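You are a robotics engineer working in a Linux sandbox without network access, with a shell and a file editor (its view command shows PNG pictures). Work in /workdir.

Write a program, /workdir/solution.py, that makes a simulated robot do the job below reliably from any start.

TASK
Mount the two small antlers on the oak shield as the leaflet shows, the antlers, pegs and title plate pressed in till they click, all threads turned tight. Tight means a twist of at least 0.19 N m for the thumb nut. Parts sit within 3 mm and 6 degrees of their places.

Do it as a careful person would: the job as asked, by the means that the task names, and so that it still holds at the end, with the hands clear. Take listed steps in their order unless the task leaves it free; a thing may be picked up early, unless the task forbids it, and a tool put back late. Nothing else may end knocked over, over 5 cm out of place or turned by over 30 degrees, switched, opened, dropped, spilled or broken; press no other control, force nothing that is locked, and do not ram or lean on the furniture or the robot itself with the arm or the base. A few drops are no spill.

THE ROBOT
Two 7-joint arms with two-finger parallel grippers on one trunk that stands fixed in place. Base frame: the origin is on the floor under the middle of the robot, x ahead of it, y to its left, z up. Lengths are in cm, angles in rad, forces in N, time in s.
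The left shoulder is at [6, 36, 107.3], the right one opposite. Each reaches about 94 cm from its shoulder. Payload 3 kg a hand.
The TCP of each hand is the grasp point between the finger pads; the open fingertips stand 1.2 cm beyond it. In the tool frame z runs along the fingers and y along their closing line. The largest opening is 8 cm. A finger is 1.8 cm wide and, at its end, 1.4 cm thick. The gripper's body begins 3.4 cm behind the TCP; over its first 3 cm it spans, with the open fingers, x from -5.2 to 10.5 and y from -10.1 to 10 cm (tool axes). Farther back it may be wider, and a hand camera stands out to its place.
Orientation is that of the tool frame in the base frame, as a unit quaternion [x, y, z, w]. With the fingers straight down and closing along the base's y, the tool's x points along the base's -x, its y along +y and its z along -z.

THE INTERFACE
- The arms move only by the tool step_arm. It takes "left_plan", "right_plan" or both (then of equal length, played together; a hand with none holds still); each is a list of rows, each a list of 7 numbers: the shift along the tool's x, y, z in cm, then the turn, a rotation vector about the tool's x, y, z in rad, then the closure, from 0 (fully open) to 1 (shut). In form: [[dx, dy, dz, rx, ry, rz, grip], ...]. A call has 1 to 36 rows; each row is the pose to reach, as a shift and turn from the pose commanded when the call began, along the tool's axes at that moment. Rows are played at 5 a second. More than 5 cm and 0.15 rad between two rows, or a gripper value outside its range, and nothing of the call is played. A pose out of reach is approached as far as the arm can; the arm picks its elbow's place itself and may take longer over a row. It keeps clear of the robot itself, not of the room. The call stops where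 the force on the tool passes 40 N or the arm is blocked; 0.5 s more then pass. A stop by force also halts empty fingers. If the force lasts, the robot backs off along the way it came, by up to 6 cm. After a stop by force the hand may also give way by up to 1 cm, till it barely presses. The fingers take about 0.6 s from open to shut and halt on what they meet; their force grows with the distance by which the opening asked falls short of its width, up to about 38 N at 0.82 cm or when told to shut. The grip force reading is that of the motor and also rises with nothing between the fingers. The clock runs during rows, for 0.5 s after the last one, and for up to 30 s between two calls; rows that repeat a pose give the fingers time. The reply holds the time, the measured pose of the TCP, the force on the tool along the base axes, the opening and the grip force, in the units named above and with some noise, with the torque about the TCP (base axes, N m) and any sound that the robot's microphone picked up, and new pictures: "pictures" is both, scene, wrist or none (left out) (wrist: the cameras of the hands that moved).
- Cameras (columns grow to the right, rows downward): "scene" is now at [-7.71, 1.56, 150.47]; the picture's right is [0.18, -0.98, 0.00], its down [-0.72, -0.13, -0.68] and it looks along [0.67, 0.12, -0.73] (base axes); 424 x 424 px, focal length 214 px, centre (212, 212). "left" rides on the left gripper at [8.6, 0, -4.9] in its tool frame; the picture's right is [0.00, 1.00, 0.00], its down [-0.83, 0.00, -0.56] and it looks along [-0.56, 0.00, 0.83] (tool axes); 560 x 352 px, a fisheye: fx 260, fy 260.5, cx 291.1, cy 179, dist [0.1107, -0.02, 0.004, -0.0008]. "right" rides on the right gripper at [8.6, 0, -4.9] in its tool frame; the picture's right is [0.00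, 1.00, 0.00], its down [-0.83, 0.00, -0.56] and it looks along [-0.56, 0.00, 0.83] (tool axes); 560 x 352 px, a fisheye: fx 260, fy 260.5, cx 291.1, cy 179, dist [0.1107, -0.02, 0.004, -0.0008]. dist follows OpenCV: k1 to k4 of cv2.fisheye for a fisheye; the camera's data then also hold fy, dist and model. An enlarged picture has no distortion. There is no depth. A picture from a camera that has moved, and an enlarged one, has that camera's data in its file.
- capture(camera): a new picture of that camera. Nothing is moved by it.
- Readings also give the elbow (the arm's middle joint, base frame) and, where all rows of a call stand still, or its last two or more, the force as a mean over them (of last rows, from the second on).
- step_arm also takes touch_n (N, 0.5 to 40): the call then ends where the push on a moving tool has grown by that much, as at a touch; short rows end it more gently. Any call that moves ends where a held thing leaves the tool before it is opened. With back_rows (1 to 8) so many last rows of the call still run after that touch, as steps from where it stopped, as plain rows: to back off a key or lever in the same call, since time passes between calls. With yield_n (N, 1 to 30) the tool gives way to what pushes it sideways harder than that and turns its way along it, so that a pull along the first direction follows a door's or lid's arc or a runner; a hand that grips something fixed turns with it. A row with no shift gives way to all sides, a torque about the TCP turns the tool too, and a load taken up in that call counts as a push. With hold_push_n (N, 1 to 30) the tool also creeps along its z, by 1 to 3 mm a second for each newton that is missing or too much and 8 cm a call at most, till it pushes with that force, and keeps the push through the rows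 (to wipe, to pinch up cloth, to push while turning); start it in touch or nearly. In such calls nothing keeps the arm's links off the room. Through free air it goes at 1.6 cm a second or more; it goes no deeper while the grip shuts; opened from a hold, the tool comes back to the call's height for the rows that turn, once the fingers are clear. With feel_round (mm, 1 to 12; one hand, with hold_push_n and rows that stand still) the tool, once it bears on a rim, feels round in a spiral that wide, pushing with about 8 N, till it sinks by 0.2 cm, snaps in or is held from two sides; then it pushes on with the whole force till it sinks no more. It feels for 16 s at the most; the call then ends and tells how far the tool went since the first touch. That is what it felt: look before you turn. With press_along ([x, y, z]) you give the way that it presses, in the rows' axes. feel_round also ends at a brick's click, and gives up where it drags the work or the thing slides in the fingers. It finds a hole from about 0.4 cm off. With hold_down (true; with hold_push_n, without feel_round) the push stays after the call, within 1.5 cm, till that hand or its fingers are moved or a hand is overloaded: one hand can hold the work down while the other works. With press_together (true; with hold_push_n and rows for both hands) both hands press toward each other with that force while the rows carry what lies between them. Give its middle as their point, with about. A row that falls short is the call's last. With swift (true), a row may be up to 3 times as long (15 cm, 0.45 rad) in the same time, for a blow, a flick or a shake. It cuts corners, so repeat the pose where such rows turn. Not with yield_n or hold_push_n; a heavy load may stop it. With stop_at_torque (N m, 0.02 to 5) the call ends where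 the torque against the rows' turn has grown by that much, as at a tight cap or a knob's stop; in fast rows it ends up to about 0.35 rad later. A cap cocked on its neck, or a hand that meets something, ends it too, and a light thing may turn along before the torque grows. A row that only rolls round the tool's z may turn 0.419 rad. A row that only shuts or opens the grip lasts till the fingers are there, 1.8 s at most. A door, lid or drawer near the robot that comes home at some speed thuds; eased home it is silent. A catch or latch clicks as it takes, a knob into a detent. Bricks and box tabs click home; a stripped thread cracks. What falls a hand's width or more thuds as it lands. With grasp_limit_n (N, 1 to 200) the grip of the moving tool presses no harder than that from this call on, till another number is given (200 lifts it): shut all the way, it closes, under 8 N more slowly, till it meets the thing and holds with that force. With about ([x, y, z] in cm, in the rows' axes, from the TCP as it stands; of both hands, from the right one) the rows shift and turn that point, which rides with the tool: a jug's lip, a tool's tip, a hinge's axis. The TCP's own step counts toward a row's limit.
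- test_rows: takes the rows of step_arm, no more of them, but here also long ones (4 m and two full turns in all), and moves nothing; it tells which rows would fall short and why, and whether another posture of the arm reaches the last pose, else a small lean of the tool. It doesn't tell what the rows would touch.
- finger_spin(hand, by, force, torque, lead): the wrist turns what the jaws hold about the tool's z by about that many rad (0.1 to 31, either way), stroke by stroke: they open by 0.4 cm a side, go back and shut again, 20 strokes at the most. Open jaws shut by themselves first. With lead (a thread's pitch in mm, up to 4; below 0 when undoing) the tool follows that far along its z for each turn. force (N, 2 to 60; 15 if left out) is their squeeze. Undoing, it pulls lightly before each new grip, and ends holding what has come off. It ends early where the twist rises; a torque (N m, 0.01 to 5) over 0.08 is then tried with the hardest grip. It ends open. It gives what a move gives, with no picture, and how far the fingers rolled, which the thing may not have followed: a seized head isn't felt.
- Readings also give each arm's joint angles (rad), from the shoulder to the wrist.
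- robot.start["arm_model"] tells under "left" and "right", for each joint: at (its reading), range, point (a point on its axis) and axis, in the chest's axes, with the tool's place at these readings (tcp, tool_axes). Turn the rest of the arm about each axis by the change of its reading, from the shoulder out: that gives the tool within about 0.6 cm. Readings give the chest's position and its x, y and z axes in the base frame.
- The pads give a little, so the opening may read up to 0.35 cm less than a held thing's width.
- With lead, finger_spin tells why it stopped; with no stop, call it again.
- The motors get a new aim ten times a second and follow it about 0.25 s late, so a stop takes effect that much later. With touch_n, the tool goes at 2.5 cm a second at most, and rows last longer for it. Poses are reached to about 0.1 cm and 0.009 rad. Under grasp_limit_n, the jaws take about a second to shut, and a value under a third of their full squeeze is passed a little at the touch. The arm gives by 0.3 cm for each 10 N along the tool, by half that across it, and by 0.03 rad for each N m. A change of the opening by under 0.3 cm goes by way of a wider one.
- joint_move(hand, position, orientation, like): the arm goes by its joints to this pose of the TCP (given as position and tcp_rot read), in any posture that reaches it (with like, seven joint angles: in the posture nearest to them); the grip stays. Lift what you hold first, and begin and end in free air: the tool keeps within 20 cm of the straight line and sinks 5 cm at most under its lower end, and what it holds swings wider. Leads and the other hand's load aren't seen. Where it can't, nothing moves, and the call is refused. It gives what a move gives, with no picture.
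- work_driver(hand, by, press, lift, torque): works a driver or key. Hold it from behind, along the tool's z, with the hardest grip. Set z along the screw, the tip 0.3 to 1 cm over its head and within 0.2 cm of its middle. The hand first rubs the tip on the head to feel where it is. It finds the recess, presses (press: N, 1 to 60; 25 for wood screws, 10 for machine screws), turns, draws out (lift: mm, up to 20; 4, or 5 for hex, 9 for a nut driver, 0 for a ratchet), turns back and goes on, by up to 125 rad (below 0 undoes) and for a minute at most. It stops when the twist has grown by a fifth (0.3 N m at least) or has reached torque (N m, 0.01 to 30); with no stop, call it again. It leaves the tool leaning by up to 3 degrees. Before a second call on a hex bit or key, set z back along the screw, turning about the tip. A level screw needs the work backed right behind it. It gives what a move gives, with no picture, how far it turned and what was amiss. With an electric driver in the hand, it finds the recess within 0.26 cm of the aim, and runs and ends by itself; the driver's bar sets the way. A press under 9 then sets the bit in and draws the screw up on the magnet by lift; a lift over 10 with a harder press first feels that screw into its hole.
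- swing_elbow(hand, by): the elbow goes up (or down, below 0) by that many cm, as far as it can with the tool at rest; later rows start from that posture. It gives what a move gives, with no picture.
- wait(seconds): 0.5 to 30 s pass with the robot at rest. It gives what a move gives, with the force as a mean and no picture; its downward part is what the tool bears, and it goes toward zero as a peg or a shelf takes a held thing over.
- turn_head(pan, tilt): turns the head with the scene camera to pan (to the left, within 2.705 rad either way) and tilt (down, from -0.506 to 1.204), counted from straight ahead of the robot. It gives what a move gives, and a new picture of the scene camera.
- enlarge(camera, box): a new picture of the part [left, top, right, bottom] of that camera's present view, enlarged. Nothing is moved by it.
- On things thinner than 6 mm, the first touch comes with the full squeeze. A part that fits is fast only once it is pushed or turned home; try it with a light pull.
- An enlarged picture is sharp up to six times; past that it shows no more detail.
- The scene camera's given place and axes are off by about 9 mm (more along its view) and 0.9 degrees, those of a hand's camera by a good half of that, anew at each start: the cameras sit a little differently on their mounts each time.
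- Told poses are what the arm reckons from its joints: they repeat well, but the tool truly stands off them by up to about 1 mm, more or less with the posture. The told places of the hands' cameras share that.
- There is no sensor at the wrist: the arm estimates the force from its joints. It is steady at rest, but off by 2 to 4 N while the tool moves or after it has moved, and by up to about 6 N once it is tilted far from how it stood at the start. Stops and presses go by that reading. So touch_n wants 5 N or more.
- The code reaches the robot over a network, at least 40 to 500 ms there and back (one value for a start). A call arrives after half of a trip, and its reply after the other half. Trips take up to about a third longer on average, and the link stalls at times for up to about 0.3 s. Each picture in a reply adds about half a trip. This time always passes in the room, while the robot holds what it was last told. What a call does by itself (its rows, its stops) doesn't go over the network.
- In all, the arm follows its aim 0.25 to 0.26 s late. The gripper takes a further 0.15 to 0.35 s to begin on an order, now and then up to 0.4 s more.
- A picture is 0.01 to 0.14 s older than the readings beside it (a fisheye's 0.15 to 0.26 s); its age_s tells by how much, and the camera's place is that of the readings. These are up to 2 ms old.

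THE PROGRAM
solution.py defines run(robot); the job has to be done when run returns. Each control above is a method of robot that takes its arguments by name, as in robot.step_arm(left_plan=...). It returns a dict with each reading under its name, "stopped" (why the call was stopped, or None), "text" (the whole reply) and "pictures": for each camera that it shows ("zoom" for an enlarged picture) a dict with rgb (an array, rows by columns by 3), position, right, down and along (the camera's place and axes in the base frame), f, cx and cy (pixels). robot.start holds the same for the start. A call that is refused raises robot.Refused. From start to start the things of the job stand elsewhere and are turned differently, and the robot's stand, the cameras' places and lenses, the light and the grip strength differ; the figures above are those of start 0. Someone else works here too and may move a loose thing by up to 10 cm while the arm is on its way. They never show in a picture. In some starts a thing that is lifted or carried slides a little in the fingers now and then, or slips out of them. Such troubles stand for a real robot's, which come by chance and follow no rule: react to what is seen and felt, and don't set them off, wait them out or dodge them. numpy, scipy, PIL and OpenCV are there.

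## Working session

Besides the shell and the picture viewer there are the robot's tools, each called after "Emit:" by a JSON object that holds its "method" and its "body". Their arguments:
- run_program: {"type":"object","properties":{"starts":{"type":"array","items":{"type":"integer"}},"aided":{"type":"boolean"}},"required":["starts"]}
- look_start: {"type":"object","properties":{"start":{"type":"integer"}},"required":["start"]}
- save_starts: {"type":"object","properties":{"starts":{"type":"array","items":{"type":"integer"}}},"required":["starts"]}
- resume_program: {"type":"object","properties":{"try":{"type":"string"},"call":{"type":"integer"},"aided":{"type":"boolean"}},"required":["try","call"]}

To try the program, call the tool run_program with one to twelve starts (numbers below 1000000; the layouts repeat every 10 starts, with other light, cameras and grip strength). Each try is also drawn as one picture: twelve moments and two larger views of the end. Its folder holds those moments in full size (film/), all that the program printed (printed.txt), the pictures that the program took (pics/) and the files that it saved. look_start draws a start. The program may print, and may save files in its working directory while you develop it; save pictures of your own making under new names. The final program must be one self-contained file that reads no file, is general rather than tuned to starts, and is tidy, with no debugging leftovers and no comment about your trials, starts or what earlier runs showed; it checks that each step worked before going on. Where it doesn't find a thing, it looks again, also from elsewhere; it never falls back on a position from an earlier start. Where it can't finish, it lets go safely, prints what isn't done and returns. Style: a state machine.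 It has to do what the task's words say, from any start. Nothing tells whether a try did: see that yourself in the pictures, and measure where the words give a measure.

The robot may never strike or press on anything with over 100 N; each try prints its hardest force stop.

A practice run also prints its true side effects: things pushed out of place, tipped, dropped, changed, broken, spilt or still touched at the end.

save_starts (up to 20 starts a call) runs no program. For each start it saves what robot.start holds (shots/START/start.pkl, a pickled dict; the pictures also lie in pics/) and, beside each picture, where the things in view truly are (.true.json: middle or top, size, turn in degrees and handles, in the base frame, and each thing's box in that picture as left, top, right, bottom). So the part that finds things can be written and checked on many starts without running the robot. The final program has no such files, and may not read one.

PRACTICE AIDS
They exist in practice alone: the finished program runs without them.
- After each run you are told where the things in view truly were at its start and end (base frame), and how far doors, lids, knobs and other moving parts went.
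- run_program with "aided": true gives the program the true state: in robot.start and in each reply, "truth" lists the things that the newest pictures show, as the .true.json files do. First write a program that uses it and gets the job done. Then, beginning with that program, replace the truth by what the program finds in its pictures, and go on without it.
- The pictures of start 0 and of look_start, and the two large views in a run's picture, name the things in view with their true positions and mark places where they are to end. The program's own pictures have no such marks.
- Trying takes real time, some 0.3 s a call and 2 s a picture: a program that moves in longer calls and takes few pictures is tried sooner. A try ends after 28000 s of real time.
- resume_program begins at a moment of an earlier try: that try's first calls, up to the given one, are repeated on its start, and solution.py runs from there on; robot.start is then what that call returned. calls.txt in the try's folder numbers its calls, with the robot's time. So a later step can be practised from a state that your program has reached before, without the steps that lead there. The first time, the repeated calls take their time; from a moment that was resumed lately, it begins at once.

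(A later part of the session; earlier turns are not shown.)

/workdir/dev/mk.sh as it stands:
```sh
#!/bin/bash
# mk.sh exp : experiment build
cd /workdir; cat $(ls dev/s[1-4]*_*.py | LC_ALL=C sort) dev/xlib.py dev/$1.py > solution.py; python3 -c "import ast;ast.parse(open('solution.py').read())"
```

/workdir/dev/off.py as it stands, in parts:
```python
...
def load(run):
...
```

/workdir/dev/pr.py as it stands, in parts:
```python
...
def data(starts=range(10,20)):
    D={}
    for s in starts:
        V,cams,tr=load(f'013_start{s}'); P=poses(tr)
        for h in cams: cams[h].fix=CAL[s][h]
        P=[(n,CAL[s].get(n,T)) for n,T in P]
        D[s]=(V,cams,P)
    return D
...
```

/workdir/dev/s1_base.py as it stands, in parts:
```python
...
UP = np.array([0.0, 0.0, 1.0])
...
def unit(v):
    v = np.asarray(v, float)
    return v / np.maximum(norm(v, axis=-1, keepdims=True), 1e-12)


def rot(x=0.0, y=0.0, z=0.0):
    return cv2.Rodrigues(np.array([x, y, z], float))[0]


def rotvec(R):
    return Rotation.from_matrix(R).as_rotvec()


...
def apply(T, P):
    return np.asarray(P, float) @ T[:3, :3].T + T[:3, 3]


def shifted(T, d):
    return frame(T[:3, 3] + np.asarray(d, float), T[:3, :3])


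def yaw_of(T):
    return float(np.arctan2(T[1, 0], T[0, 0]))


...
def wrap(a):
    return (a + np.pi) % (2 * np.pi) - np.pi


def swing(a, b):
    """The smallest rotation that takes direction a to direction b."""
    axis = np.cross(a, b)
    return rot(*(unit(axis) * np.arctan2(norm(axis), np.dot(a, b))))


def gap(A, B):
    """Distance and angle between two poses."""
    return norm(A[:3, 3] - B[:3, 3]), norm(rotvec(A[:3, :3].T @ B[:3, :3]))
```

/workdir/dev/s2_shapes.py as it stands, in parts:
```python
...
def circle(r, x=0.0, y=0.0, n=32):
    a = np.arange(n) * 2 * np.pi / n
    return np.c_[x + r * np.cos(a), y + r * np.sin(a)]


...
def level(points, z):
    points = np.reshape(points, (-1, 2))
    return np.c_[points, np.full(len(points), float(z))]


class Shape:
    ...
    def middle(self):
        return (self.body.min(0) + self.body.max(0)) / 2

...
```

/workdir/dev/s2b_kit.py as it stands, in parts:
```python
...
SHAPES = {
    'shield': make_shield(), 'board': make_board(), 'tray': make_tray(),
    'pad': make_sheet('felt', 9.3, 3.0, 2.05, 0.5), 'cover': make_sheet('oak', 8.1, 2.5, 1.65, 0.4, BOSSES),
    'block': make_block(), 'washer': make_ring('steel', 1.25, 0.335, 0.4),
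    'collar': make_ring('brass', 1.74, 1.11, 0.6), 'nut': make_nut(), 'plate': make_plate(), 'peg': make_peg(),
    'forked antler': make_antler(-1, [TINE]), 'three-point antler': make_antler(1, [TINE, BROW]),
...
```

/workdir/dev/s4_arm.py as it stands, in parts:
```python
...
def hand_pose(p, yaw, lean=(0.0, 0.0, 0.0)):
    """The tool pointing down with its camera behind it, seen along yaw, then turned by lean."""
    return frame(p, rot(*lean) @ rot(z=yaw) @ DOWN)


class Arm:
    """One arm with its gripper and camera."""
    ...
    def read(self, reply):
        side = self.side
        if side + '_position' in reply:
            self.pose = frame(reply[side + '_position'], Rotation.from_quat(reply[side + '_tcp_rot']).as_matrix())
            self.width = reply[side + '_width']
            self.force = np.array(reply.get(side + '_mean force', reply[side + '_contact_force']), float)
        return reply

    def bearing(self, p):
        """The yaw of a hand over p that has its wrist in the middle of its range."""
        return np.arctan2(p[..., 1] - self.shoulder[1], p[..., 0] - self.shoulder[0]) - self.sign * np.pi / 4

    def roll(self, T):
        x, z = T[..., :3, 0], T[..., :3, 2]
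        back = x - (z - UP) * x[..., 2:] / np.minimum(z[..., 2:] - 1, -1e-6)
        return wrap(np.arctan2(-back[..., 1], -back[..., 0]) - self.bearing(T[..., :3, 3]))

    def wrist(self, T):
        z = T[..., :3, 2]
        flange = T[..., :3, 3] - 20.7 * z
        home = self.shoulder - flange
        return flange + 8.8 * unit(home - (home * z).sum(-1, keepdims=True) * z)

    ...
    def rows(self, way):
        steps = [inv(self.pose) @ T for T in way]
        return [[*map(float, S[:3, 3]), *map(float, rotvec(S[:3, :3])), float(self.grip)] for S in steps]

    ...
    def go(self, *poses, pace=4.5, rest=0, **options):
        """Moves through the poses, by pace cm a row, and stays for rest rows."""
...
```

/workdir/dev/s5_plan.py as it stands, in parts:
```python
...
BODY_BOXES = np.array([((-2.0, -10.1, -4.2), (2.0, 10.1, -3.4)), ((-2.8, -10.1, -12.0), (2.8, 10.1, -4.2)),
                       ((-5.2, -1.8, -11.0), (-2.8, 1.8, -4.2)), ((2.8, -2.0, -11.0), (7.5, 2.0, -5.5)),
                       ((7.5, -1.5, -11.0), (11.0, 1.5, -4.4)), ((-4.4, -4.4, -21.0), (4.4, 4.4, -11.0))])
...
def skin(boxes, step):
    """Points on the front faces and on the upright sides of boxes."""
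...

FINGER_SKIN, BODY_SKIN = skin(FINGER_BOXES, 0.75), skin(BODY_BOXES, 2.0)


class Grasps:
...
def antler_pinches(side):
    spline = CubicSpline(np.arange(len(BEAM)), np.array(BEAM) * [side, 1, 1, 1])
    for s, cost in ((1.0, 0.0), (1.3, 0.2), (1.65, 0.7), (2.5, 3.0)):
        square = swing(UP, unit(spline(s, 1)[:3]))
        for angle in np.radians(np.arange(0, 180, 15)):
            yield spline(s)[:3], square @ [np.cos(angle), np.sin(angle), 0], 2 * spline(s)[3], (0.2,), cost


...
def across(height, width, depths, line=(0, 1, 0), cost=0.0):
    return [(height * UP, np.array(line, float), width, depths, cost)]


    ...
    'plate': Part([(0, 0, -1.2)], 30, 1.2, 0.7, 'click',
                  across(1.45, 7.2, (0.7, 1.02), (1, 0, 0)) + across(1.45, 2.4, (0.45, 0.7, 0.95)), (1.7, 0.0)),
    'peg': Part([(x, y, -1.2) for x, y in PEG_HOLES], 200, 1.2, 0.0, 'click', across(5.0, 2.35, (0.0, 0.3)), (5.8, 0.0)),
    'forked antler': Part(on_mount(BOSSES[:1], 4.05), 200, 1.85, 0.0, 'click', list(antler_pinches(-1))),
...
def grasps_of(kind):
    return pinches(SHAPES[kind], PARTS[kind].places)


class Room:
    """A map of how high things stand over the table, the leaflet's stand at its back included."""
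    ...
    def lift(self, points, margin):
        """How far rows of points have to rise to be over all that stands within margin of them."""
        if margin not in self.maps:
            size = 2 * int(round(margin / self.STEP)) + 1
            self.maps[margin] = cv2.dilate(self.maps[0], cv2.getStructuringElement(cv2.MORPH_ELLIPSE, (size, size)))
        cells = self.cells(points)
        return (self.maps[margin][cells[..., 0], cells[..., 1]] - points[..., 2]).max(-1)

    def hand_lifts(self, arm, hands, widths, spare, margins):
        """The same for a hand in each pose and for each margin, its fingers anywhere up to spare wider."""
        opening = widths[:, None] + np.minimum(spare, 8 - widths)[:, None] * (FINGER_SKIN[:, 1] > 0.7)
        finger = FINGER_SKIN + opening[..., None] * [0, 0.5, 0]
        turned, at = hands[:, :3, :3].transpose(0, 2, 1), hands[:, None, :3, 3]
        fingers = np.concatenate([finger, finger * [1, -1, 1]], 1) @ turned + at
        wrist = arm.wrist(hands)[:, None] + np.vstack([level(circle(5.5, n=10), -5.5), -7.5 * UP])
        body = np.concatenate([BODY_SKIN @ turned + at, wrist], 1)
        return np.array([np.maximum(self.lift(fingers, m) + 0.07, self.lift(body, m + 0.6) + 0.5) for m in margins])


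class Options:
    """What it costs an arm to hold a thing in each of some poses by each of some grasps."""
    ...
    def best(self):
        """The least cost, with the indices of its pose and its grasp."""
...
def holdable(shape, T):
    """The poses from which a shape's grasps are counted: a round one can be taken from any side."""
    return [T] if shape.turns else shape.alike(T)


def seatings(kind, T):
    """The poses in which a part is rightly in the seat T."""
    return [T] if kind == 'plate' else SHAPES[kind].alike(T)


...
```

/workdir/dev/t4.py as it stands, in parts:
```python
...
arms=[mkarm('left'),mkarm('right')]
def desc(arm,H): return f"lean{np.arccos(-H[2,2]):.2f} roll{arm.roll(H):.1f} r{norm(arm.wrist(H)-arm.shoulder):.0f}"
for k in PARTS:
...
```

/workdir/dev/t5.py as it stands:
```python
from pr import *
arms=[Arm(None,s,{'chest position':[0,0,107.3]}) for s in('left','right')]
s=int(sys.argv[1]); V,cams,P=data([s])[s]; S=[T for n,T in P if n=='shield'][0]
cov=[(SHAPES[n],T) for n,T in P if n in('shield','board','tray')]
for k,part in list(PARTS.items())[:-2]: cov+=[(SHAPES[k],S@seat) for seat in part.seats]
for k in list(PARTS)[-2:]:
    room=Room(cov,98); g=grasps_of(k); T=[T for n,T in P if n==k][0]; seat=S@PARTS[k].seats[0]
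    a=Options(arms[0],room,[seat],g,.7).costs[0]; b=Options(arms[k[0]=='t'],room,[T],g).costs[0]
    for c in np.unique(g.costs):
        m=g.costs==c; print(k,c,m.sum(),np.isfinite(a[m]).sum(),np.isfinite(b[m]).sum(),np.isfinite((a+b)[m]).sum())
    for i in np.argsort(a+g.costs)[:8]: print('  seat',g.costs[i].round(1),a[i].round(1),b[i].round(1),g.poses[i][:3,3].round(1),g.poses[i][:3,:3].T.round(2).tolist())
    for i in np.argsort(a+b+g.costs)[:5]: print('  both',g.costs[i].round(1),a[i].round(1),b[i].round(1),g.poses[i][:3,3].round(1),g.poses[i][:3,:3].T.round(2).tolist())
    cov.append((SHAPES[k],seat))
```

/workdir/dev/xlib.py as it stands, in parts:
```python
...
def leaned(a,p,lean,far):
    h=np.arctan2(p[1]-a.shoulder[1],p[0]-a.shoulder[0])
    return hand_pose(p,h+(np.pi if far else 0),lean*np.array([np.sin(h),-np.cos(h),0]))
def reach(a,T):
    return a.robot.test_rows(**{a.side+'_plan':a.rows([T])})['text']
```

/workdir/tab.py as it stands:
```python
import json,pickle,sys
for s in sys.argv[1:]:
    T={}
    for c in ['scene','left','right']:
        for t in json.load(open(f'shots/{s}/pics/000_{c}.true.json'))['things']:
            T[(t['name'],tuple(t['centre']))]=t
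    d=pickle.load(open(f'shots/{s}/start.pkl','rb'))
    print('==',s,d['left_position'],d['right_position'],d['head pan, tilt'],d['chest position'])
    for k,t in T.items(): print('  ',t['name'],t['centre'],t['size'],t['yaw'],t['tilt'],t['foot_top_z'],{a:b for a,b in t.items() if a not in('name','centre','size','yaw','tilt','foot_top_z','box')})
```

```bash
cd /workdir/dev && python3 - <<'E'
s=open('s5_plan.py').read()
s=s.replace("((1.0, 0.0), (1.3, 0.2), (1.65, 0.7), (2.5, 3.0))","((1.3, 0.0), (1.5, 0.2), (1.75, 0.7), (2.5, 4.0))").replace("np.arange(0, 180, 15)):\n            yield","np.arange(0, 180, 10)):\n            yield").replace("2 * spline(s)[3], (0.2,), cost","2 * spline(s)[3], (0.55,), cost")
open('s5_plan.py','w').write(s)
E
python3 t5.py 17 | cut -c1-150; python3 t4.py 10 12 13 14 15 16 17 18 19 | grep -v '^washer' | cut -c1-220
```

```text
forked antler 0.0 268 28 25 0
forked antler 0.2 368 36 20 0
forked antler 0.7 374 44 17 4
forked antler 4.0 292 76 17 10
  seat 0.2 0.1 inf [-0.3  0.5  3.3] [[-0.75, 0.64, 0.16], [0.65, 0.76, -0.02], [-0.14, 0.09, -0.99]]
  seat 0.0 0.3 inf [-0.1  0.4  3. ] [[-0.79, 0.53, 0.31], [0.52, 0.85, -0.11], [-0.32, 0.08, -0.94]]
  seat 0.0 0.4 inf [-0.1  0.3  3. ] [[-0.71, 0.62, 0.33], [0.65, 0.76, -0.03], [-0.27, 0.2, -0.94]]
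  seat 0.2 0.2 inf [-0.3  0.5  3.3] [[0.75, -0.64, -0.16], [-0.65, -0.76, 0.02], [-0.14, 0.09, -0.99]]
  seat 0.0 0.4 inf [-0.1  0.4  2.9] [[-0.86, 0.42, 0.3], [0.38, 0.91, -0.19], [-0.35, -0.05, -0.93]]
  seat 0.0 0.4 inf [-0.1  0.4  3. ] [[0.79, -0.53, -0.31], [-0.52, -0.85, 0.11], [-0.32, 0.08, -0.94]]
  seat 0.0 0.4 inf [-0.1  0.3  3. ] [[0.71, -0.62, -0.33], [-0.65, -0.76, 0.03], [-0.27, 0.2, -0.94]]
  seat 0.0 0.4 inf [-0.1  0.4  2.9] [[0.86, -0.42, -0.3], [-0.38, -0.91, 0.19], [-0.35, -0.05, -0.93]]
  both 0.7 0.5 1.0 [-0.5  0.5  3.7] [[0.64, -0.67, -0.38], [-0.74, -0.66, -0.09], [-0.19, 0.34, -0.92]]
  both 0.7 0.7 0.9 [-0.6  0.5  3.7] [[0.58, -0.77, -0.27], [-0.81, -0.55, -0.19], [0.0, 0.33, -0.94]]
  both 0.7 2.7 0.7 [-0.5  0.4  3.6] [[0.55, -0.61, -0.58], [-0.81, -0.55, -0.19], [-0.2, 0.58, -0.79]]
  both 0.7 3.3 0.9 [-0.5  0.4  3.5] [[0.5, -0.5, -0.71], [-0.81, -0.55, -0.19], [-0.29, 0.67, -0.68]]
  both 4.0 0.8 0.5 [-1.6  1.3  4.8] [[0.65, -0.62, -0.45], [-0.76, -0.6, -0.27], [-0.1, 0.51, -0.85]]
three-point antler 0.0 256 0 21 0
three-point antler 0.2 328 0 23 0
three-point antler 0.7 342 5 24 2
three-point antler 4.0 116 2 7 0
  seat 0.7 0.6 1.0 [0.6 0.5 3.7] [[-0.58, -0.77, -0.27], [-0.81, 0.55, 0.19], [-0.0, 0.33, -0.94]]
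  seat 0.7 1.0 inf [0.6 0.5 3.7] [[0.58, 0.77, 0.27], [0.81, -0.55, -0.19], [-0.0, 0.33, -0.94]]
  seat 0.7 1.7 inf [0.6 0.6 3.7] [[-0.66, -0.72, -0.21], [-0.74, 0.66, 0.09], [0.08, 0.21, -0.97]]
  seat 0.7 2.6 0.7 [0.5 0.4 3.6] [[-0.55, -0.61, -0.58], [-0.81, 0.55, 0.19], [0.2, 0.58, -0.79]]
  seat 0.7 3.0 inf [0.5 0.4 3.6] [[0.55, 0.61, 0.58], [0.81, -0.55, -0.19], [0.2, 0.58, -0.79]]
  seat 4.0 3.4 inf [2.  1.4 4.7] [[-0.35, -0.91, -0.22], [-0.69, 0.09, 0.72], [-0.64, 0.4, -0.66]]
  seat 4.0 3.4 inf [2.  1.4 4.7] [[0.35, 0.91, 0.22], [0.69, -0.09, -0.72], [-0.64, 0.4, -0.66]]
  seat 4.0 inf inf [1.1 1.9 4.4] [[-0.42, -0.7, -0.58], [0.17, 0.57, -0.8], [0.89, -0.43, -0.12]]
  both 0.7 0.6 1.0 [0.6 0.5 3.7] [[-0.58, -0.77, -0.27], [-0.81, 0.55, 0.19], [-0.0, 0.33, -0.94]]
  both 0.7 2.6 0.7 [0.5 0.4 3.6] [[-0.55, -0.61, -0.58], [-0.81, 0.55, 0.19], [0.2, 0.58, -0.79]]
  both 4.0 inf inf [1.1 1.9 4.4] [[-0.42, -0.7, -0.58], [0.17, 0.57, -0.8], [0.89, -0.43, -0.12]]
  both 4.0 inf inf [1.1 1.9 4.4] [[0.42, 0.7, 0.58], [-0.17, -0.57, 0.8], [0.89, -0.43, -0.12]]
  both 4.0 inf inf [2.1 1.5 4.2] [[0.36, 0.69, 0.63], [0.04, 0.67, -0.74], [-0.93, 0.29, 0.21]]
pad 60 0.0; block 28 0.0; cover 40 0.0; washer 216 0.0; nut 216 0.0; collar 144 0.0; plate 340 0.0; peg 100 0.0; forked antler 1302 0.3; three-point antler 1042 0.3; 86 344
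== start 10
nut l c2.3 w2.4 lean0.52 roll-2.3 r70 > lean0.52 roll0.0 r59 up0.00 0.0s
forked l c2.2 w2.1 lean0.64 roll-0.2 r68 > lean0.40 roll-1.4 r57 up0.00 z3.7 y[-0.7 -0.7 -0.1] x[ 0.6 -0.7 -0.4] 0.0s
three- r c2.6 w2.2 lean0.25 roll-0.1 r69 > spot [76. -3.] | l c2.0 w2.1 lean0.52 roll-1.4 r67 > lean0.34 roll0.2 r57 up0.00 z3.7 y[ 0.8 -0.5 -0.2] x[0.6 0.8 0.3] 0.3s
2
== start 12
block l c1.7 w5.0 lean0.00 roll-1.1 r70 > lean0.00 roll-0.5 r64 up0.00 0.0s
plate r c3.4 w7.2 lean0.35 roll2.4 r58 > spot [58. 10.] | l c0.4 w7.2 lean0.00 roll0.2 r51 > lean0.00 roll-2.1 r58 up0.00 0.2s
peg l c3.0 w2.4 lean0.70 roll-2.3 r71 > lean0.70 roll-0.4 r63 up0.00 0.0s
forked l c2.2 w2.1 lean0.64 roll-0.2 r68 > lean0.40 roll1.7 r58 up0.00 z3.7 y[-0.7 -0.7 -0.1] x[ 0.6 -0.7 -0.4] 0.0s
three- r c2.5 w2.2 lean0.25 roll-0.1 r69 > spot [78. -8.] | l c2.1 w2.1 lean0.52 roll2.0 r69 > lean0.34 roll0.4 r59 up0.00 z3.7 y[-0.8  0.5  0.2] x[-0.6 -0.8 -0.3] 0.3s
3
== start 13
plate NONE 0.0s
forked l c2.2 w2.1 lean0.64 roll-0.2 r68 > lean0.40 roll1.6 r57 up0.00 z3.7 y[-0.7 -0.7 -0.1] x[ 0.6 -0.7 -0.4] 0.0s
three- r c2.6 w2.2 lean0.25 roll-0.1 r69 > spot [76. -8.] | l c2.1 w2.1 lean0.52 roll1.8 r69 > lean0.34 roll0.3 r57 up0.00 z3.7 y[-0.8  0.5  0.2] x[-0.6 -0.8 -0.3] 0.3s
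3
== start 14
nut NONE 0.1s
peg NONE 0.0s
forked l c2.1 w2.1 lean0.64 roll-0.1 r67 > lean0.40 roll0.1 r61 up0.00 z3.7 y[-0.7 -0.7 -0.1] x[ 0.6 -0.7 -0.4] 0.0s
three- r c2.9 w2.2 lean0.15 roll0.1 r69 > spot [58. 10.] | l c2.1 w2.1 lean0.52 roll-0.7 r42 > lean0.34 roll1.9 r59 up0.00 z3.7 y[ 0.8 -0.5 -0.2] x[0.6 0.8 0.3] 0.3s
2
== start 15
block NONE 0.0s
nut l c1.5 w2.4 lean0.35 roll-1.6 r71 > lean0.35 roll-1.0 r68 up0.00 0.1s
plate r c2.7 w7.2 lean0.52 roll0.5 r55 > lean0.52 roll1.7 r71 up0.43 0.0s
forked l c2.2 w2.1 lean0.64 roll-0.0 r67 > lean0.40 roll1.7 r62 up0.00 z3.7 y[-0.7 -0.7 -0.1] x[ 0.6 -0.7 -0.4] 0.0s
three- r c2.7 w2.2 lean0.15 roll0.1 r68 > spot [ 78. -10.] | l c2.3 w2.1 lean0.52 roll2.1 r70 > lean0.34 roll0.4 r63 up0.00 z3.7 y[-0.8  0.5  0.2] x[-0.6 -0.8 -0.3] 0.4s
3
== start 16
nut l c2.1 w2.4 lean0.52 roll-2.3 r69 > lean0.52 roll2.2 r67 up0.08 0.0s
forked l c2.2 w2.1 lean0.64 roll-0.1 r67 > lean0.40 roll1.7 r60 up0.00 z3.7 y[-0.7 -0.7 -0.1] x[ 0.6 -0.7 -0.4] 0.0s
three- r c2.4 w2.2 lean0.15 roll0.1 r69 > spot [78. -8.] | l c2.1 w2.1 lean0.52 roll2.0 r69 > lean0.34 roll0.4 r61 up0.00 z3.7 y[-0.8  0.5  0.2] x[-0.6 -0.8 -0.3] 0.4s
3
== start 17
nut l c2.5 w2.4 lean0.52 roll-2.5 r70 > lean0.52 roll-0.3 r67 up0.00 0.0s
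collar l c2.0 w3.5 lean0.35 roll-0.3 r70 > lean0.35 roll0.1 r59 up0.31 0.1s
plate r c3.5 w7.2 lean0.35 roll-0.7 r70 > lean0.35 roll1.7 r71 up0.30 0.0s
peg r c1.9 w2.4 lean0.52 roll-0.8 r71 > lean0.52 roll-0.1 r62 up0.00 0.0s
forked l c2.2 w2.1 lean0.64 roll-0.0 r67 > lean0.40 roll1.8 r57 up0.00 z3.7 y[-0.7 -0.7 -0.1] x[ 0.6 -0.7 -0.4] 0.0s
three- r c2.5 w2.2 lean0.15 roll0.1 r68 > spot [ 76. -10.] | l c2.1 w2.1 lean0.52 roll2.1 r68 > lean0.34 roll0.5 r58 up0.00 z3.7 y[-0.8  0.5  0.2] x[-0.6 -0.8 -0.3] 0.6s
3
== start 18
draw [6.2 6.3 5.6] [-1.918 -0.567  0.   ] [0.    1.602] [0. 0.] (np.float64(1.034282270628991), np.float64(0.12866976539598535)) 0.0
nut r c2.4 w2.4 lean0.52 roll1.5 r57 > lean0.52 roll2.4 r71 up0.00 0.1s
peg l c1.8 w2.4 lean0.52 roll0.8 r71 > lean0.52 roll0.1 r50 up0.00 0.0s
forked l c2.2 w2.1 lean0.64 roll-0.0 r67 > lean0.40 roll1.6 r64 up0.00 z3.7 y[-0.7 -0.7 -0.1] x[ 0.6 -0.7 -0.4] 0.0s
three- r c2.9 w2.2 lean0.15 roll0.1 r68 > spot [56. -3.] | l c2.1 w2.1 lean0.52 roll2.4 r46 > lean0.34 roll0.3 r64 up0.00 z3.7 y[-0.8  0.5  0.2] x[-0.6 -0.8 -0.3] 0.2s
3
== start 19
nut r c1.0 w2.4 lean0.00 roll-0.1 r63 > spot [ 56. -20.] | l c0.3 w2.4 lean0.00 roll-0.2 r67 > lean0.00 roll0.0 r61 up0.00 1.3s
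plate r c0.7 w2.4 lean0.00 roll-0.4 r53 > spot [56. -3.] | l c0.4 w7.2 lean0.00 roll1.4 r55 > lean0.00 roll0.9 r68 up0.00 0.4s
forked l c2.2 w2.1 lean0.64 roll-0.1 r67 > lean0.40 roll-1.5 r68 up0.00 z3.7 y[-0.7 -0.7 -0.1] x[ 0.6 -0.7 -0.4] 0.0s
three- r c2.4 w2.2 lean0.15 roll0.1 r69 > spot [76. -8.] | l c2.0 w2.1 lean0.52 roll-1.4 r69 > lean0.34 roll0.2 r68 up0.00 z3.7 y[ 0.8 -0.5 -0.2] x[0.6 0.8 0.3] 0.3s
4
```

```bash
cd /workdir/dev && cat > t7.py <<'E'
from pr import *
arms=[Arm(None,s,{'chest position':[0,0,107.3]}) for s in('left','right')]; L=arms[0]
for s,k in((13,'plate'),(14,'nut'),(14,'peg'),(12,'peg'),(15,'block')):
    V,cams,P=data([s])[s]
    T=max([T for n,T in P if n==k],key=lambda T:T[0,3])
    if k=='block': T=[T for n,T in P if n=='shield'][0]@PARTS[k].seats[0]
    g=grasps_of(k); H=(np.array(holdable(SHAPES[k],T))[:,None]@g.poses).reshape(-1,4,4); w=np.tile(g.widths,len(H)//len(g.widths))
    st=norm(L.wrist(H)-L.shoulder,axis=1); lean=np.arccos(-H[:,2,2]); st[lean>1]=99
    room=Room([(SHAPES[n],Q) for n,Q in P if Q is not T],98)
    print(s,k,T[:3,3],round(np.degrees(yaw_of(T))),norm(T[:2,3]-L.shoulder[:2]))
    for i in np.argsort(st)[:10:2]: print('   ',st[i].round(2),lean[i].round(2),w[i],L.roll(H[i:i+2]).round(1),room.hand_lifts(L,H[i:i+2],w[i:i+2],1.1,(.2,))[0])
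E
python3 t7.py; cd ..; python3 tab.py 4 | grep -E "nut|peg"; python3 tab.py 3 | grep plate;  python3 tab.py 14 | grep -E "==|nut|peg"
```

```text
13 plate [90.2  13.7  73.95] -47 87.10298502347666
    70.05 0.87 2.4 [ 0.2 -2.9] [6.088 1.449]
    70.24 0.87 2.4 [-2.9 -2.9] [1.288 1.128]
    70.44 0.87 2.4 [-2.9 -2.9] [1.449 1.288]
    70.76 0.7 2.4 [-2.9  0.2] [-0.333  2.4  ]
    70.94 0.7 2.4 [-2.9 -2.9] [-0.141 -0.333]
14 nut [93.3 24.7 74. ] -96 88.02829090695785
    70.41 0.87 2.4 [-2.6  0.5] [2.105 6.709]
    70.41 0.87 2.4 [-2.6  0.5] [2.105 4.755]
    70.43 0.87 2.4 [-2.1  1.1] [2.105 6.709]
    70.43 0.87 2.4 [-2.1  1.1] [2.105 4.755]
    70.43 0.87 2.4 [-2.3  0.8] [2.105 6.709]
14 peg [92.8 12.1 74. ] -25 90.03027268646919
    71.6 0.87 2.35 [ 0.9 -2.3] [5.784 1.684]
    71.6 0.87 2.35 [ 0.9 -2.3] [ 5.784 -1.216]
    71.61 0.87 2.35 [-2.5  0.6] [-1.409  5.977]
    71.61 0.87 2.35 [ 0.6 -2.5] [ 5.784 -1.216]
    71.76 0.87 2.35 [ 1.1 -2. ] [ 2.905 -1.216]
12 peg [90.2  9.6 74. ] 150 88.24171349197611
    69.9 0.87 2.35 [-2.3  0.8] [-1.795  3.098]
    69.9 0.87 2.35 [ 0.8 -2.3] [ 2.905 -1.602]
    69.92 0.87 2.35 [ 0.6 -2.6] [ 3.663 -2.452]
    69.92 0.87 2.35 [ 0.6 -2.6] [ 3.663 -0.06 ]
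    69.98 0.87 2.35 [-2.1  1.1] [-3.27   1.098]
15 block [79.95  17.169 76.5  ] -90 76.31015139637833
    67.25 0.17 5.0 [-0.5  2.6] [-1.129  0.124]
    67.31 0.17 5.0 [-0.5 -0.5] [-0.735 -1.129]
    67.99 0.0 5.0 [-0.5  2.6] [-1.25 -0.85]
    68.04 0.0 5.0 [-0.5 -0.5] [-0.85 -1.25]
    68.98 0.17 5.0 [-0.5  2.6] [-0.27  -0.735]
   walnut block [76.7, 48.4, 75.7] [16.2, 5.0, 3.5] -99.0 0 [74.0, 77.5] {}
   thumb nut [93.3, 24.7, 74.8] [2.5, 2.4, 1.6] -96.0 0 [74.0, 75.6] {}
   thumb nut [76.3, -11.5, 74.8] [2.5, 2.4, 1.6] -134.0 0 [74.0, 75.6] {}
   hanging peg [92.8, 12.1, 76.9] [2.4, 2.4, 5.8] -25.0 0 [74.0, 79.8] {}
   hanging peg [55.4, -4.8, 76.9] [2.4, 2.4, 5.8] 154.0 0 [74.0, 79.8] {}
   hanging peg [61.4, -22.8, 76.9] [2.4, 2.4, 5.8] -119.0 0 [74.0, 79.8] {}
   title plate [90.2, 13.7, 74.8] [7.2, 2.4, 1.7] -47.0 0 [74.0, 75.7] {}Traceback (most recent call last):
  File "/workdir/tab.py", line 5, in <module>
    for t in json.load(open(f'shots/{s}/pics/000_{c}.true.json'))['things']:
                       ~~~~^^^^^^^^^^^^^^^^^^^^^^^^^^^^^^^^^^^^^
FileNotFoundError: [Errno 2] No such file or directory: 'shots/14/pics/000_scene.true.json'
```

```bash
cd /workdir/dev && cat > e12.py <<'E'
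def body(R,L,Q):
    Q.go(hand_pose([42,-36,103],0))
    def test(H,roll):
        mid=[hand_pose([70,20,92],L.bearing(np.array([70,20,0]))+roll*k) for k in(.3,.6,.8)]
        way=mid+[shifted(H,[0,0,8]),H]
        t=R.test_rows(left_plan=L.rows(way))['text']
        return 'ok' if 'every row' in t else t[:230]
    c=np.array([90.2,13.7,75.45])
    for off in(0,2.4):
      for lam in(.52,.6,.7,.8):
        d=np.array([np.cos(np.radians(-47)),np.sin(np.radians(-47)),0])
        H=hand_pose(c-off*d,np.radians(133),lam*np.array([d[1],-d[0],0])); H=shifted(H,-.95*H[:3,2])
        print('plate',off,lam,round(norm(L.wrist(H)-L.shoulder),2),'+',test(H,3.3),'\n        -',test(H,-2.9))
    for D in(89.5,90,90.3,90.6):
        h=np.arctan2(12.1-36,92.8-6); p=np.array([6+D*np.cos(h),36+D*np.sin(h),79.]); H=leaned(L,p,.85,True); H=shifted(H,-.3*H[:3,2])
        print('peg',D,round(norm(L.wrist(H)-L.shoulder),2),test(H,-2.3))
    for roll in(2.8,2.95,3.1,-2.8,-2.95,-3.1):
      for p in([60,30,80],[82,20,80]):
        H=hand_pose(p,L.bearing(np.array(p))+roll); print(roll,p,test(H,roll)[:90])
E
./mk.sh e12
```

```text
(no output)
```

Emit:
{"method": "run_program", "body": {"starts": [13], "aided": true}}

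```text
start 13: the program ran to its end; ended at 7 s after 34 calls; force stops 0; side effects: none; picture: runs/015_start13/film.png
truly, at the start (base frame, cm): oak shield middle [71.6, 29.3, 77.5], turned -92.0 degrees; backing pad middle [60.1, 55.2, 75.8], turned -81.0 degrees; walnut block middle [78.2, 61.0, 75.7], turned 86.0 degrees; leather cover middle [69.0, 56.6, 75.8], turned -81.0 degrees; thick washer middle [63.2, 7.9, 76.5], turned 177.0 degrees; thick washer middle [63.0, 2.1, 76.5], turned 177.0 degrees; brass collar middle [62.7, -4.6, 76.6], turned 177.0 degrees; brass collar middle [62.3, -11.3, 76.6], turned 177.0 degrees; thumb nut middle [75.9, -5.6, 74.8], turned -81.0 degrees; thumb nut middle [56.0, -7.3, 74.8], turned 151.0 degrees; forked antler middle [91.3, 53.3, 74.9], turned -172.0 degrees; three-point antler middle [87.3, -5.3, 74.8], turned -8.0 degrees; title plate middle [90.2, 13.7, 74.8], turned -47.0 degrees; hanging peg middle [62.9, 13.7, 76.9], turned -108.0 degrees; hanging peg middle [55.4, 23.3, 76.9], turned 119.0 degrees; hanging peg middle [76.4, 13.9, 76.9], turned 106.0 degrees
truly, at the end (base frame, cm): oak shield middle [71.6, 29.3, 77.5], turned -92.0 degrees; backing pad middle [60.1, 55.2, 75.8], turned -81.0 degrees; walnut block middle [78.2, 61.0, 75.7], turned 86.0 degrees; leather cover middle [69.0, 56.6, 75.8], turned -81.0 degrees; thick washer middle [63.2, 7.9, 76.5], turned 177.0 degrees; thick washer middle [63.0, 2.1, 76.5], turned 177.0 degrees; brass collar middle [62.7, -4.6, 76.6], turned 177.0 degrees; brass collar middle [62.3, -11.3, 76.6], turned 177.0 degrees; thumb nut middle [75.9, -5.6, 74.8], turned -81.0 degrees; thumb nut middle [56.0, -7.3, 74.8], turned 151.0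 degrees; forked antler middle [91.3, 53.3, 74.9], turned -172.0 degrees; three-point antler middle [87.3, -5.3, 74.8], turned -8.0 degrees; title plate middle [90.2, 13.7, 74.8], turned -47.0 degrees; hanging peg middle [62.9, 13.7, 76.9], turned -108.0 degrees; hanging peg middle [55.4, 23.3, 76.9], turned 119.0 degrees; hanging peg middle [76.4, 13.9, 76.9], turned 106.0 degrees
eft hand would fall short: row 3, 4 (row 3: joint 7 at its end (1 is at the shoulder); short by 0.0 cm and 0.436 rad; another posture of the arm reaches the last pose)
plate 2.4 0.52 70.11 + ok 
        - left hand would fall short: row 3, 4 (row 3: joint 7 at its end (1 is at the shoulder); short by 0.0 cm and 0.436 rad; another posture of the arm reaches the last pose)
plate 2.4 0.6 69.48 + ok 
        - left hand would fall short: row 3, 4 (row 3: joint 7 at its end (1 is at the shoulder); short by 0.0 cm and 0.436 rad; another posture of the arm reaches the last pose)
plate 2.4 0.7 68.86 + ok 
        - left hand would fall short: row 3, 4 (row 3: joint 7 at its end (1 is at the shoulder); short by 0.0 cm and 0.436 rad; another posture of the arm reaches the last pose)
plate 2.4 0.8 68.4 + ok 
        - left hand would fall short: row 3, 4 (row 3: joint 7 at its end (1 is at the shoulder); short by 0.0 cm and 0.436 rad; another posture of the arm reaches the last pose)
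peg 89.5 71.09 left hand would fall short: row 4, 5 (row 4: joint 7 at its end (1 is at the shoulder); short by 0.8 cm and 0.192 rad; another posture of the arm reaches the last pose)
peg 90 71.57 left hand would fall short: row 4, 5 (row 4: joint 7 at its end (1 is at the shoulder); short by 0.9 cm and 0.209 rad; another posture of the arm reaches the last pose)
peg 90.3 71.86 left hand would fall short: row 4, 5 (row 4: joint 7 at its end (1 is at the shoulder); short by 1.0 cm and 0.227 rad; another posture of the arm reaches the last pose)
peg 90.6 72.14 left hand would fall short: row 4, 5 (row 4: joint 7 at its end (1 is at the shoulder); short by 1.1 cm and 0.227 rad; no clear posture reaches the last pose from here)
2.8 [60, 30, 80] ok
2.8 [82, 20, 80] ok
2.95 [60, 30, 80] ok
2.95 [82, 20, 80] ok
3.1 [60, 30, 80] ok
3.1 [82, 20, 80] ok
-2.8 [60, 30, 80] left hand would fall short: row 3, 4 (row 3: joint 7 at its end (1 is at the shoulder); sh
-2.8 [82, 20, 80] left hand would fall short: row 3, 4, 5 (row 3: joint 7 at its end (1 is at the shoulder);
-2.95 [60, 30, 80] left hand would fall short: row 3, 4 (row 3: joint 7 at its end (1 is at the shoulder); sh
-2.95 [82, 20, 80] left hand would fall short: row 3, 4, 5 (row 3: joint 7 at its end (1 is at the shoulder);
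-3.1 [60, 30, 80] left hand would fall short: row 3, 4 (row 3: joint 7 at its end (1 is at the shoulder); sh
-3.1 [82, 20, 80] left hand would fall short: row 3, 4 (row 3: joint 7 at its end (1 is at the shoulder); sh
```

```bash
cd /workdir; cut -c1-170 runs/015_start13/printed.txt | head -9; python3 - <<'E'
import pickle
out=pickle.load(open([f for f in __import__('glob').glob('/workdir/runs/014*/reach.pkl')][0],'rb'))
print(len(out)); print(out[0]); print([o[:4] for o in out if 'every' not in o[4]][:5])
E
ls runs/014*; grep -n "def between" -A16 dev/s4_arm.py
```

```text
plate 0 0.52 72.02 + left hand would fall short: row 5 (row 5: joint 7 at its end (1 is at the shoulder); short by 3.0 cm and 0.0 rad; no clear posture reaches the last p
        - left hand would fall short: row 3, 4, 5 (row 3: joint 7 at its end (1 is at the shoulder); short by 0.0 cm and 0.436 rad; no clear posture reaches the last pose
plate 0 0.6 71.37 + ok 
        - left hand would fall short: row 3, 4 (row 3: joint 7 at its end (1 is at the shoulder); short by 0.0 cm and 0.436 rad; another posture of the arm reaches the la
plate 0 0.7 70.73 + ok 
        - left hand would fall short: row 3, 4 (row 3: joint 7 at its end (1 is at the shoulder); short by 0.0 cm and 0.436 rad; another posture of the arm reaches the la
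plate 0 0.8 70.26 + ok 
        - left hand would fall short: row 3, 4 (row 3: joint 7 at its end (1 is at the shoulder); short by 0.0 cm and 0.436 rad; another posture of the arm reaches the la
plate 2.4 0.52 70.11 + ok 
432
([58, 30, 84], -2.7, 0.35, 0, 'every row is in reach')
[([78, 10, 84], -2.7, 0.35, 3), ([78, 10, 84], -2.7, 0.35, 4), ([78, 10, 84], -2.7, 0.35, 5), ([78, 10, 84], -2.7, 0.6, 3), ([78, 10, 84], -2.7, 0.6, 4)]
calls.txt
film
film.png
log.pkl
pics
printed.txt
reach.pkl
solution.py
51:    def between(self, A, B, pace):
52-        """Poses on the way from A to B that keep the wrist within its range."""
53-        (lean_a, roll_a), (lean_b, roll_b) = ((rotvec(swing(-UP, T[:3, 2])), self.roll(T)) for T in (A, B))
54-        if gap(A, B)[1] < 0.4:
55-            roll_b = roll_a + wrap(roll_b - roll_a)
56-        n = int(max(gap(A, B)[0] / pace, gap(A, B)[1] / 0.14)) + 1
57-        while True:
58-            way = [A]
59-            for t in np.arange(1, n + 1) / n:
60-                p = A[:3, 3] + t * (B[:3, 3] - A[:3, 3])
61-                yaw = roll_a + t * (roll_b - roll_a) + self.bearing(p)
62-                way.append(hand_pose(p, yaw, lean_a + t * (lean_b - lean_a)))
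63-            if max(gap(a, b)[1] for a, b in zip(way, way[1:])) < 0.14:
64-                return way[1:]
65-            n += 1 + n // 8
66-
67-    def rows(self, way):
```

```bash
cd /workdir/dev && python3 - <<'E'
s=open('s4_arm.py').read()
old=s[s.index("    def bearing(self, p):"):s.index("    def rows(self")]
new='''    def bearing(self, p, z):
        """The yaw at which a hand at p that points along z has its wrist in the middle of its range."""
        angle = np.arctan2(p[..., 1] - self.shoulder[1], p[..., 0] - self.shoulder[0])
        return angle - self.sign * np.pi / 4 + z[..., 0] * np.sin(angle) - z[..., 1] * np.cos(angle)

    def roll(self, T):
        x, z = T[..., :3, 0], T[..., :3, 2]
        back = x - (z - UP) * x[..., 2:] / np.minimum(z[..., 2:] - 1, -1e-6)
        return wrap(np.arctan2(-back[..., 1], -back[..., 0]) - self.bearing(T[..., :3, 3], z))

    def wrist(self, T):
        """The middle of the wrist for tool poses, and the axis that it bends about."""
        z = T[..., :3, 2]
        flange = T[..., :3, 3] - 20.7 * z
        axis = unit(np.cross(z, self.shoulder - flange))
        return flange + 8.8 * np.cross(axis, z), axis

    def strain(self, T):
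        """How awkward tool poses are: infinite where they are out of reach."""
        lean, roll = np.arccos(np.clip(-T[..., 2, 2], -1, 1)), np.abs(self.roll(T))
        stretch = norm(self.wrist(T)[0] - self.shoulder, axis=-1)
        cost = (2.5 * lean ** 2 + np.interp(stretch, [68.5, 71.0, 71.65], [0, 0.7, 5])
                + np.interp(roll, [0, 2.4, 2.7, 3.08], [0, 0.1, 0.5, 4]))
        return np.where((lean < 0.9) & (roll < 3.08) & (stretch < 71.65), cost, np.inf)

    def between(self, A, B, pace):
        """Poses on the way from A to B that keep the wrist within its range."""
        lean_a, lean_b = (rotvec(swing(-UP, T[:3, 2])) for T in (A, B))
        self.wound += wrap(self.roll(A) - self.wound)
        start = self.wound
        self.wound = start + wrap(self.roll(B) - start) if gap(A, B)[1] < 0.4 else self.roll(B)
        n = int(max(gap(A, B)[0] / pace, gap(A, B)[1] / 0.14)) + 1
        while True:
            way = [A]
            for t in np.arange(1, n + 1) / n:
                p, lean = A[:3, 3] + t * (B[:3, 3] - A[:3, 3]), lean_a + t * (lean_b - lean_a)
                way.append(hand_pose(p, start + t * (self.wound - start) + self.bearing(p, -rot(*lean)[:, 2]), lean))
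            if max(gap(a, b)[1] for a, b in zip(way, way[1:])) < 0.14:
                return way[1:]
            n += 1 + n // 8

'''
s=s.replace(old,new)
open('s4_arm.py','w').write(s)
s=open('s5_plan.py').read()
s=s.replace("""        wrist = arm.wrist(hands)[:, None] + np.vstack([level(circle(5.5, n=10), -5.5), -7.5 * UP])
        body = np.concatenate([BODY_SKIN @ turned + at, wrist], 1)
""","""        middle, axis = arm.wrist(hands)
        wrist = WRIST_SKIN @ np.stack([unit(np.cross(axis, UP)), np.cross(axis, unit(np.cross(axis, UP))), axis], 1)
        body = np.concatenate([BODY_SKIN @ turned + at, wrist + middle[:, None]], 1)
""")
s=s.replace("""skin(BODY_BOXES, 2.0)
""","""skin(BODY_BOXES, 2.0)
WRIST_SKIN = np.vstack([level(circle(5.4, n=16)[1:8], z) for z in np.linspace(-8, 8, 7)])
""")
s=s.replace("across(5.0, 2.35, (0.0, 0.3))","across(5.0, 2.35, (0.1, 0.4, 0.8))")
s=s.replace("""across(1.45, 7.2, (0.7, 1.02), (1, 0, 0)) + across(1.45, 2.4, (0.45, 0.7, 0.95)), (1.7, 0.0)),""","""across(1.45, 7.2, (0.7, 1.02), (1, 0, 0)) + across(1.45, 2.4, (0.45, 0.7, 0.95))
                  + [((x, 0, 1.45), (0, 1, 0), 2.4, (0.7, 0.95), 1.2) for x in (-2.2, 2.2)], (1.7, 0.0)),""")
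open('s5_plan.py','w').write(s)
E
grep -n "joint" xlib.py | head -3; sed -i 's/norm(arm.wrist(H)-arm/norm(arm.wrist(H)[0]-arm/' t4.py; sed -i 's/L.wrist(H)-L/L.wrist(H)[0]-L/' t7.py
python3 t4.py 13 14 15 | grep -v '^washer' | cut -c1-220; python3 t7.py | sed -n 1,18p;  cd ..; python3 tab.py 5 | sed -n 2,5p
```

```text
23:    extra=[l for l in r['text'].split('\n') if not l.startswith(('left_','right_','chest','head','time','left joints','right joints','taken'))]
pad 60 0.0; block 28 0.0; cover 40 0.0; washer 216 0.0; nut 216 0.0; collar 144 0.0; plate 540 0.0; peg 154 0.0; forked antler 1302 0.3; three-point antler 1042 0.2; 86 344
== start 13
plate l c8.4 w2.4 lean0.52 roll3.1 r70 > spot [78.  7.] | l c0.7 w7.2 lean0.00 roll0.4 r70 > lean0.00 roll-2.3 r57 up0.00 0.2s
forked l c2.2 w2.1 lean0.64 roll0.2 r68 > lean0.40 roll1.8 r57 up0.00 z3.7 y[-0.7 -0.7 -0.1] x[ 0.6 -0.7 -0.4] 0.0s
three- r c2.7 w2.2 lean0.25 roll-0.1 r69 > spot [76. -5.] | l c2.0 w2.1 lean0.52 roll1.4 r68 > lean0.34 roll0.3 r57 up0.00 z3.7 y[-0.8  0.5  0.2] x[-0.6 -0.8 -0.3] 0.3s
3
== start 14
nut NONE 0.1s
peg NONE 0.1s
forked l c2.1 w2.1 lean0.64 roll0.3 r67 > lean0.40 roll-0.2 r61 up0.00 z3.7 y[-0.7 -0.7 -0.1] x[ 0.6 -0.7 -0.4] 0.0s
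three- r c3.0 w2.2 lean0.25 roll-0.1 r67 > spot [61. 10.] | l c2.0 w2.1 lean0.52 roll-0.4 r43 > lean0.34 roll1.6 r59 up0.00 z3.7 y[ 0.8 -0.5 -0.2] x[0.6 0.8 0.3] 0.2s
2
== start 15
block NONE 0.0s
nut l c1.7 w2.4 lean0.35 roll-1.3 r71 > lean0.35 roll-0.6 r68 up0.00 0.1s
plate r c4.6 w7.2 lean0.52 roll0.1 r55 > lean0.52 roll1.4 r71 up0.43 0.0s
forked l c2.2 w2.1 lean0.64 roll0.4 r67 > lean0.40 roll2.0 r62 up0.00 z3.7 y[-0.7 -0.7 -0.1] x[ 0.6 -0.7 -0.4] 0.0s
three- r c2.9 w2.2 lean0.15 roll0.2 r68 > spot [ 76. -10.] | l c2.5 w2.1 lean0.52 roll1.4 r70 > lean0.34 roll0.5 r63 up0.00 z3.7 y[-0.8  0.5  0.2] x[-0.6 -0.8 -0.3] 0.3s
2
13 plate [90.2  13.7  73.95] -47 87.10298502347666
    68.34 0.87 2.4 [-0.2  2.9] [6.088 3.795]
    68.54 0.87 2.4 [-0.2 -0.2] [6.248 6.088]
    69.04 0.7 2.4 [-0.1  3. ] [4.072 0.689]
    69.22 0.7 2.4 [-0.1 -0.1] [4.264 4.072]
    70.05 0.87 2.4 [ 3.  -0.1] [1.128 4.455]
14 nut [93.3 24.7 74. ] -96 88.02829090695785
    70.41 0.87 2.4 [-2.8  0.4] [2.105 6.709]
    70.41 0.87 2.4 [-2.8  0.4] [2.105 4.755]
    70.43 0.87 2.4 [-1.9  1.3] [2.105 6.709]
    70.43 0.87 2.4 [-1.9  1.3] [2.105 4.755]
    70.43 0.87 2.4 [-2.3  0.8] [2.105 6.709]
14 peg [92.8 12.1 74. ] -25 90.03027268646919
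    71.14 0.87 2.35 [-2.2  0.9] [-1.101  1.123]
    71.14 0.87 2.35 [ 1.  -2.2] [4.122 5.615]
    71.16 0.87 2.35 [-2.7  0.5] [-1.101  5.913]
    71.16 0.87 2.35 [-2.7  0.5] [-1.101  3.596]
    71.33 0.87 2.35 [-1.7  1.4] [-1.731  3.034]
   oak shield [74.5, 17.2, 77.5] [23.0, 25.0, 7.0] -90.0 0 [74.0, 81.0] {}
   backing pad [61.1, 41.1, 75.8] [18.6, 6.0, 0.5] -89.0 0 [75.6, 76.1] {}
   walnut block [79.4, 44.5, 75.7] [16.2, 5.0, 3.5] -92.0 0 [74.0, 77.5] {}
   leather cover [70.1, 41.3, 75.8] [16.2, 5.0, 0.4] -89.0 0 [75.6, 76.0] {}
```

```bash
cd /workdir/dev && cat > t7.py <<'E'
from pr import *
arms=[Arm(None,s,{'chest position':[0,0,107.3]}) for s in('left','right')]; L=arms[0]
def why(room,H,w):
    op=w+1.1*(FINGER_SKIN[:,1]>.7); f=FINGER_SKIN+op[:,None]*[0,.5,0]; f=np.vstack([f,f*[1,-1,1]])
    m,a=L.wrist(H); W=WRIST_SKIN@np.stack([unit(np.cross(a,UP)),np.cross(a,unit(np.cross(a,UP))),a])+m
    o=''
    for n,own,P,mg,v in(('f',f,apply(H,f),.2,.07),('b',BODY_SKIN,apply(H,BODY_SKIN),.8,.5),('w',WRIST_SKIN,W,.8,.5)):
        l=room.lift(P[:,None],mg)+v; i=l.argmax()
        if l[i]>0: o+=f' {n} {l[i]:.2f} {own[i].round(1)} at {P[i].round(1)}'
    return o
for s,k,upto in((14,'nut',4),(14,'peg',7),(15,'block',1)):
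    V,cams,P=data([s])[s]; S=[T for n,T in P if n=='shield'][0]
    T=max([T for n,T in P if n==k],key=lambda T:T[0,3])
    g=grasps_of(k); H=(np.array(holdable(SHAPES[k],T))[:,None]@g.poses).reshape(-1,4,4); w=np.tile(g.widths,len(H)//len(g.widths))
    st=L.strain(H); lean=np.arccos(-H[:,2,2]); done=list(PARTS)[:upto]
    room=Room([(SHAPES[n],Q) for n,Q in P if Q is not T and n not in done]+[(SHAPES[n],S@q) for n in done for q in PARTS[n].seats],98)
    print(s,k,T[:3,3],round(np.degrees(yaw_of(T))),norm(T[:2,3]-L.shoulder[:2]),S[:2,3])
    ok=np.flatnonzero(np.isfinite(st)); lf=room.hand_lifts(L,H[ok],w[ok],1.1,(.2,))[0]
    for i in ok[np.argsort(lf)[:5]]: print('   ',st[i].round(2),lean[i].round(2),w[i],L.roll(H[i]).round(1),why(room,H[i],w[i]))
    if k=='block':
        o=Options(L,room,seatings(k,S@PARTS[k].seats[0]),g,.7,.3); print(o.best()); H=o.hands.reshape(-1,4,4)
        for i in np.argsort(L.strain(H))[:4]: print(why(room,H[i],5.))
E
python3 t7.py
```

```text
14 nut [93.3 24.7 74. ] -96 88.02829090695785 [75.317 23.529]
    6.32 0.87 2.4 3.1  b 0.77 [-2.8 10.1 -4.2] at [82.7 19.9 76.2] w 0.29 [0.  5.4 8. ] at [72.6 32.4 76.2]
    6.32 0.87 2.4 3.1  b 0.77 [-2.8 10.1 -4.2] at [82.7 19.9 76.2] w 0.29 [0.  5.4 8. ] at [72.6 32.4 76.2]
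    1.93 0.7 2.4 -2.3  b 0.84 [-5.2 -1.8 -4.2] at [86.3 27.2 75.7]
    2.82 0.7 2.4 -2.7  b 0.84 [-5.2  1.8 -4.2] at [85.9 25.6 75.7]
    1.98 0.7 2.4 -1.9  b 0.84 [-5.2 -1.8 -4.2] at [85.8 25.3 75.7] w 0.73 [ 0.   5.4 -8. ] at [71.7 20.2 79.1]
14 peg [92.8 12.1 74. ] -25 90.03027268646919 [75.317 23.529]
    4.87 0.87 2.35 -1.7  w 0.08 [-2.1  5.  -2.7] at [70.1 17.7 82.3]
    4.87 0.87 2.35 -1.7  w 0.08 [-2.1  5.  -2.7] at [70.1 17.7 82.3]
    4.08 0.87 2.35 -2.7  w 0.55 [-2.1  5.   0. ] at [69.4 17.  81.9]
    4.08 0.87 2.35 -2.7  w 0.55 [-2.1  5.   0. ] at [69.4 17.  81.9]
    6.49 0.87 2.35 -2.7  b 0.06 [ -5.2   0.  -11. ] at [81.9 17.2 82.3] w 0.80 [-2.1  5.   0. ] at [69.7 16.9 81.6]
15 block [79.4  44.5  73.95] -92 73.89052713305001 [73.65  17.185]
    0.18 0.17 5.0 2.4  b 0.20 [  0.  -10.1  -3.4] at [89.5 43.4 79.3]
    0.11 0.17 5.0 -0.8  b 0.20 [ 0.  10.1 -3.4] at [89.5 43.4 79.3]
    0.04 0.0 5.0 -0.9  b 0.23 [ 0.  10.1 -3.4] at [89.5 44.1 79.4]
    0.09 0.0 5.0 2.2  b 0.23 [  0.  -10.1  -3.4] at [89.5 44.1 79.4]
    0.16 0.17 5.0 2.0  b 0.38 [-2.  -8.3 -3.4] at [87.8 46.9 79. ]
(np.float64(0.022440091402554267), np.int64(0), np.int64(0))
```

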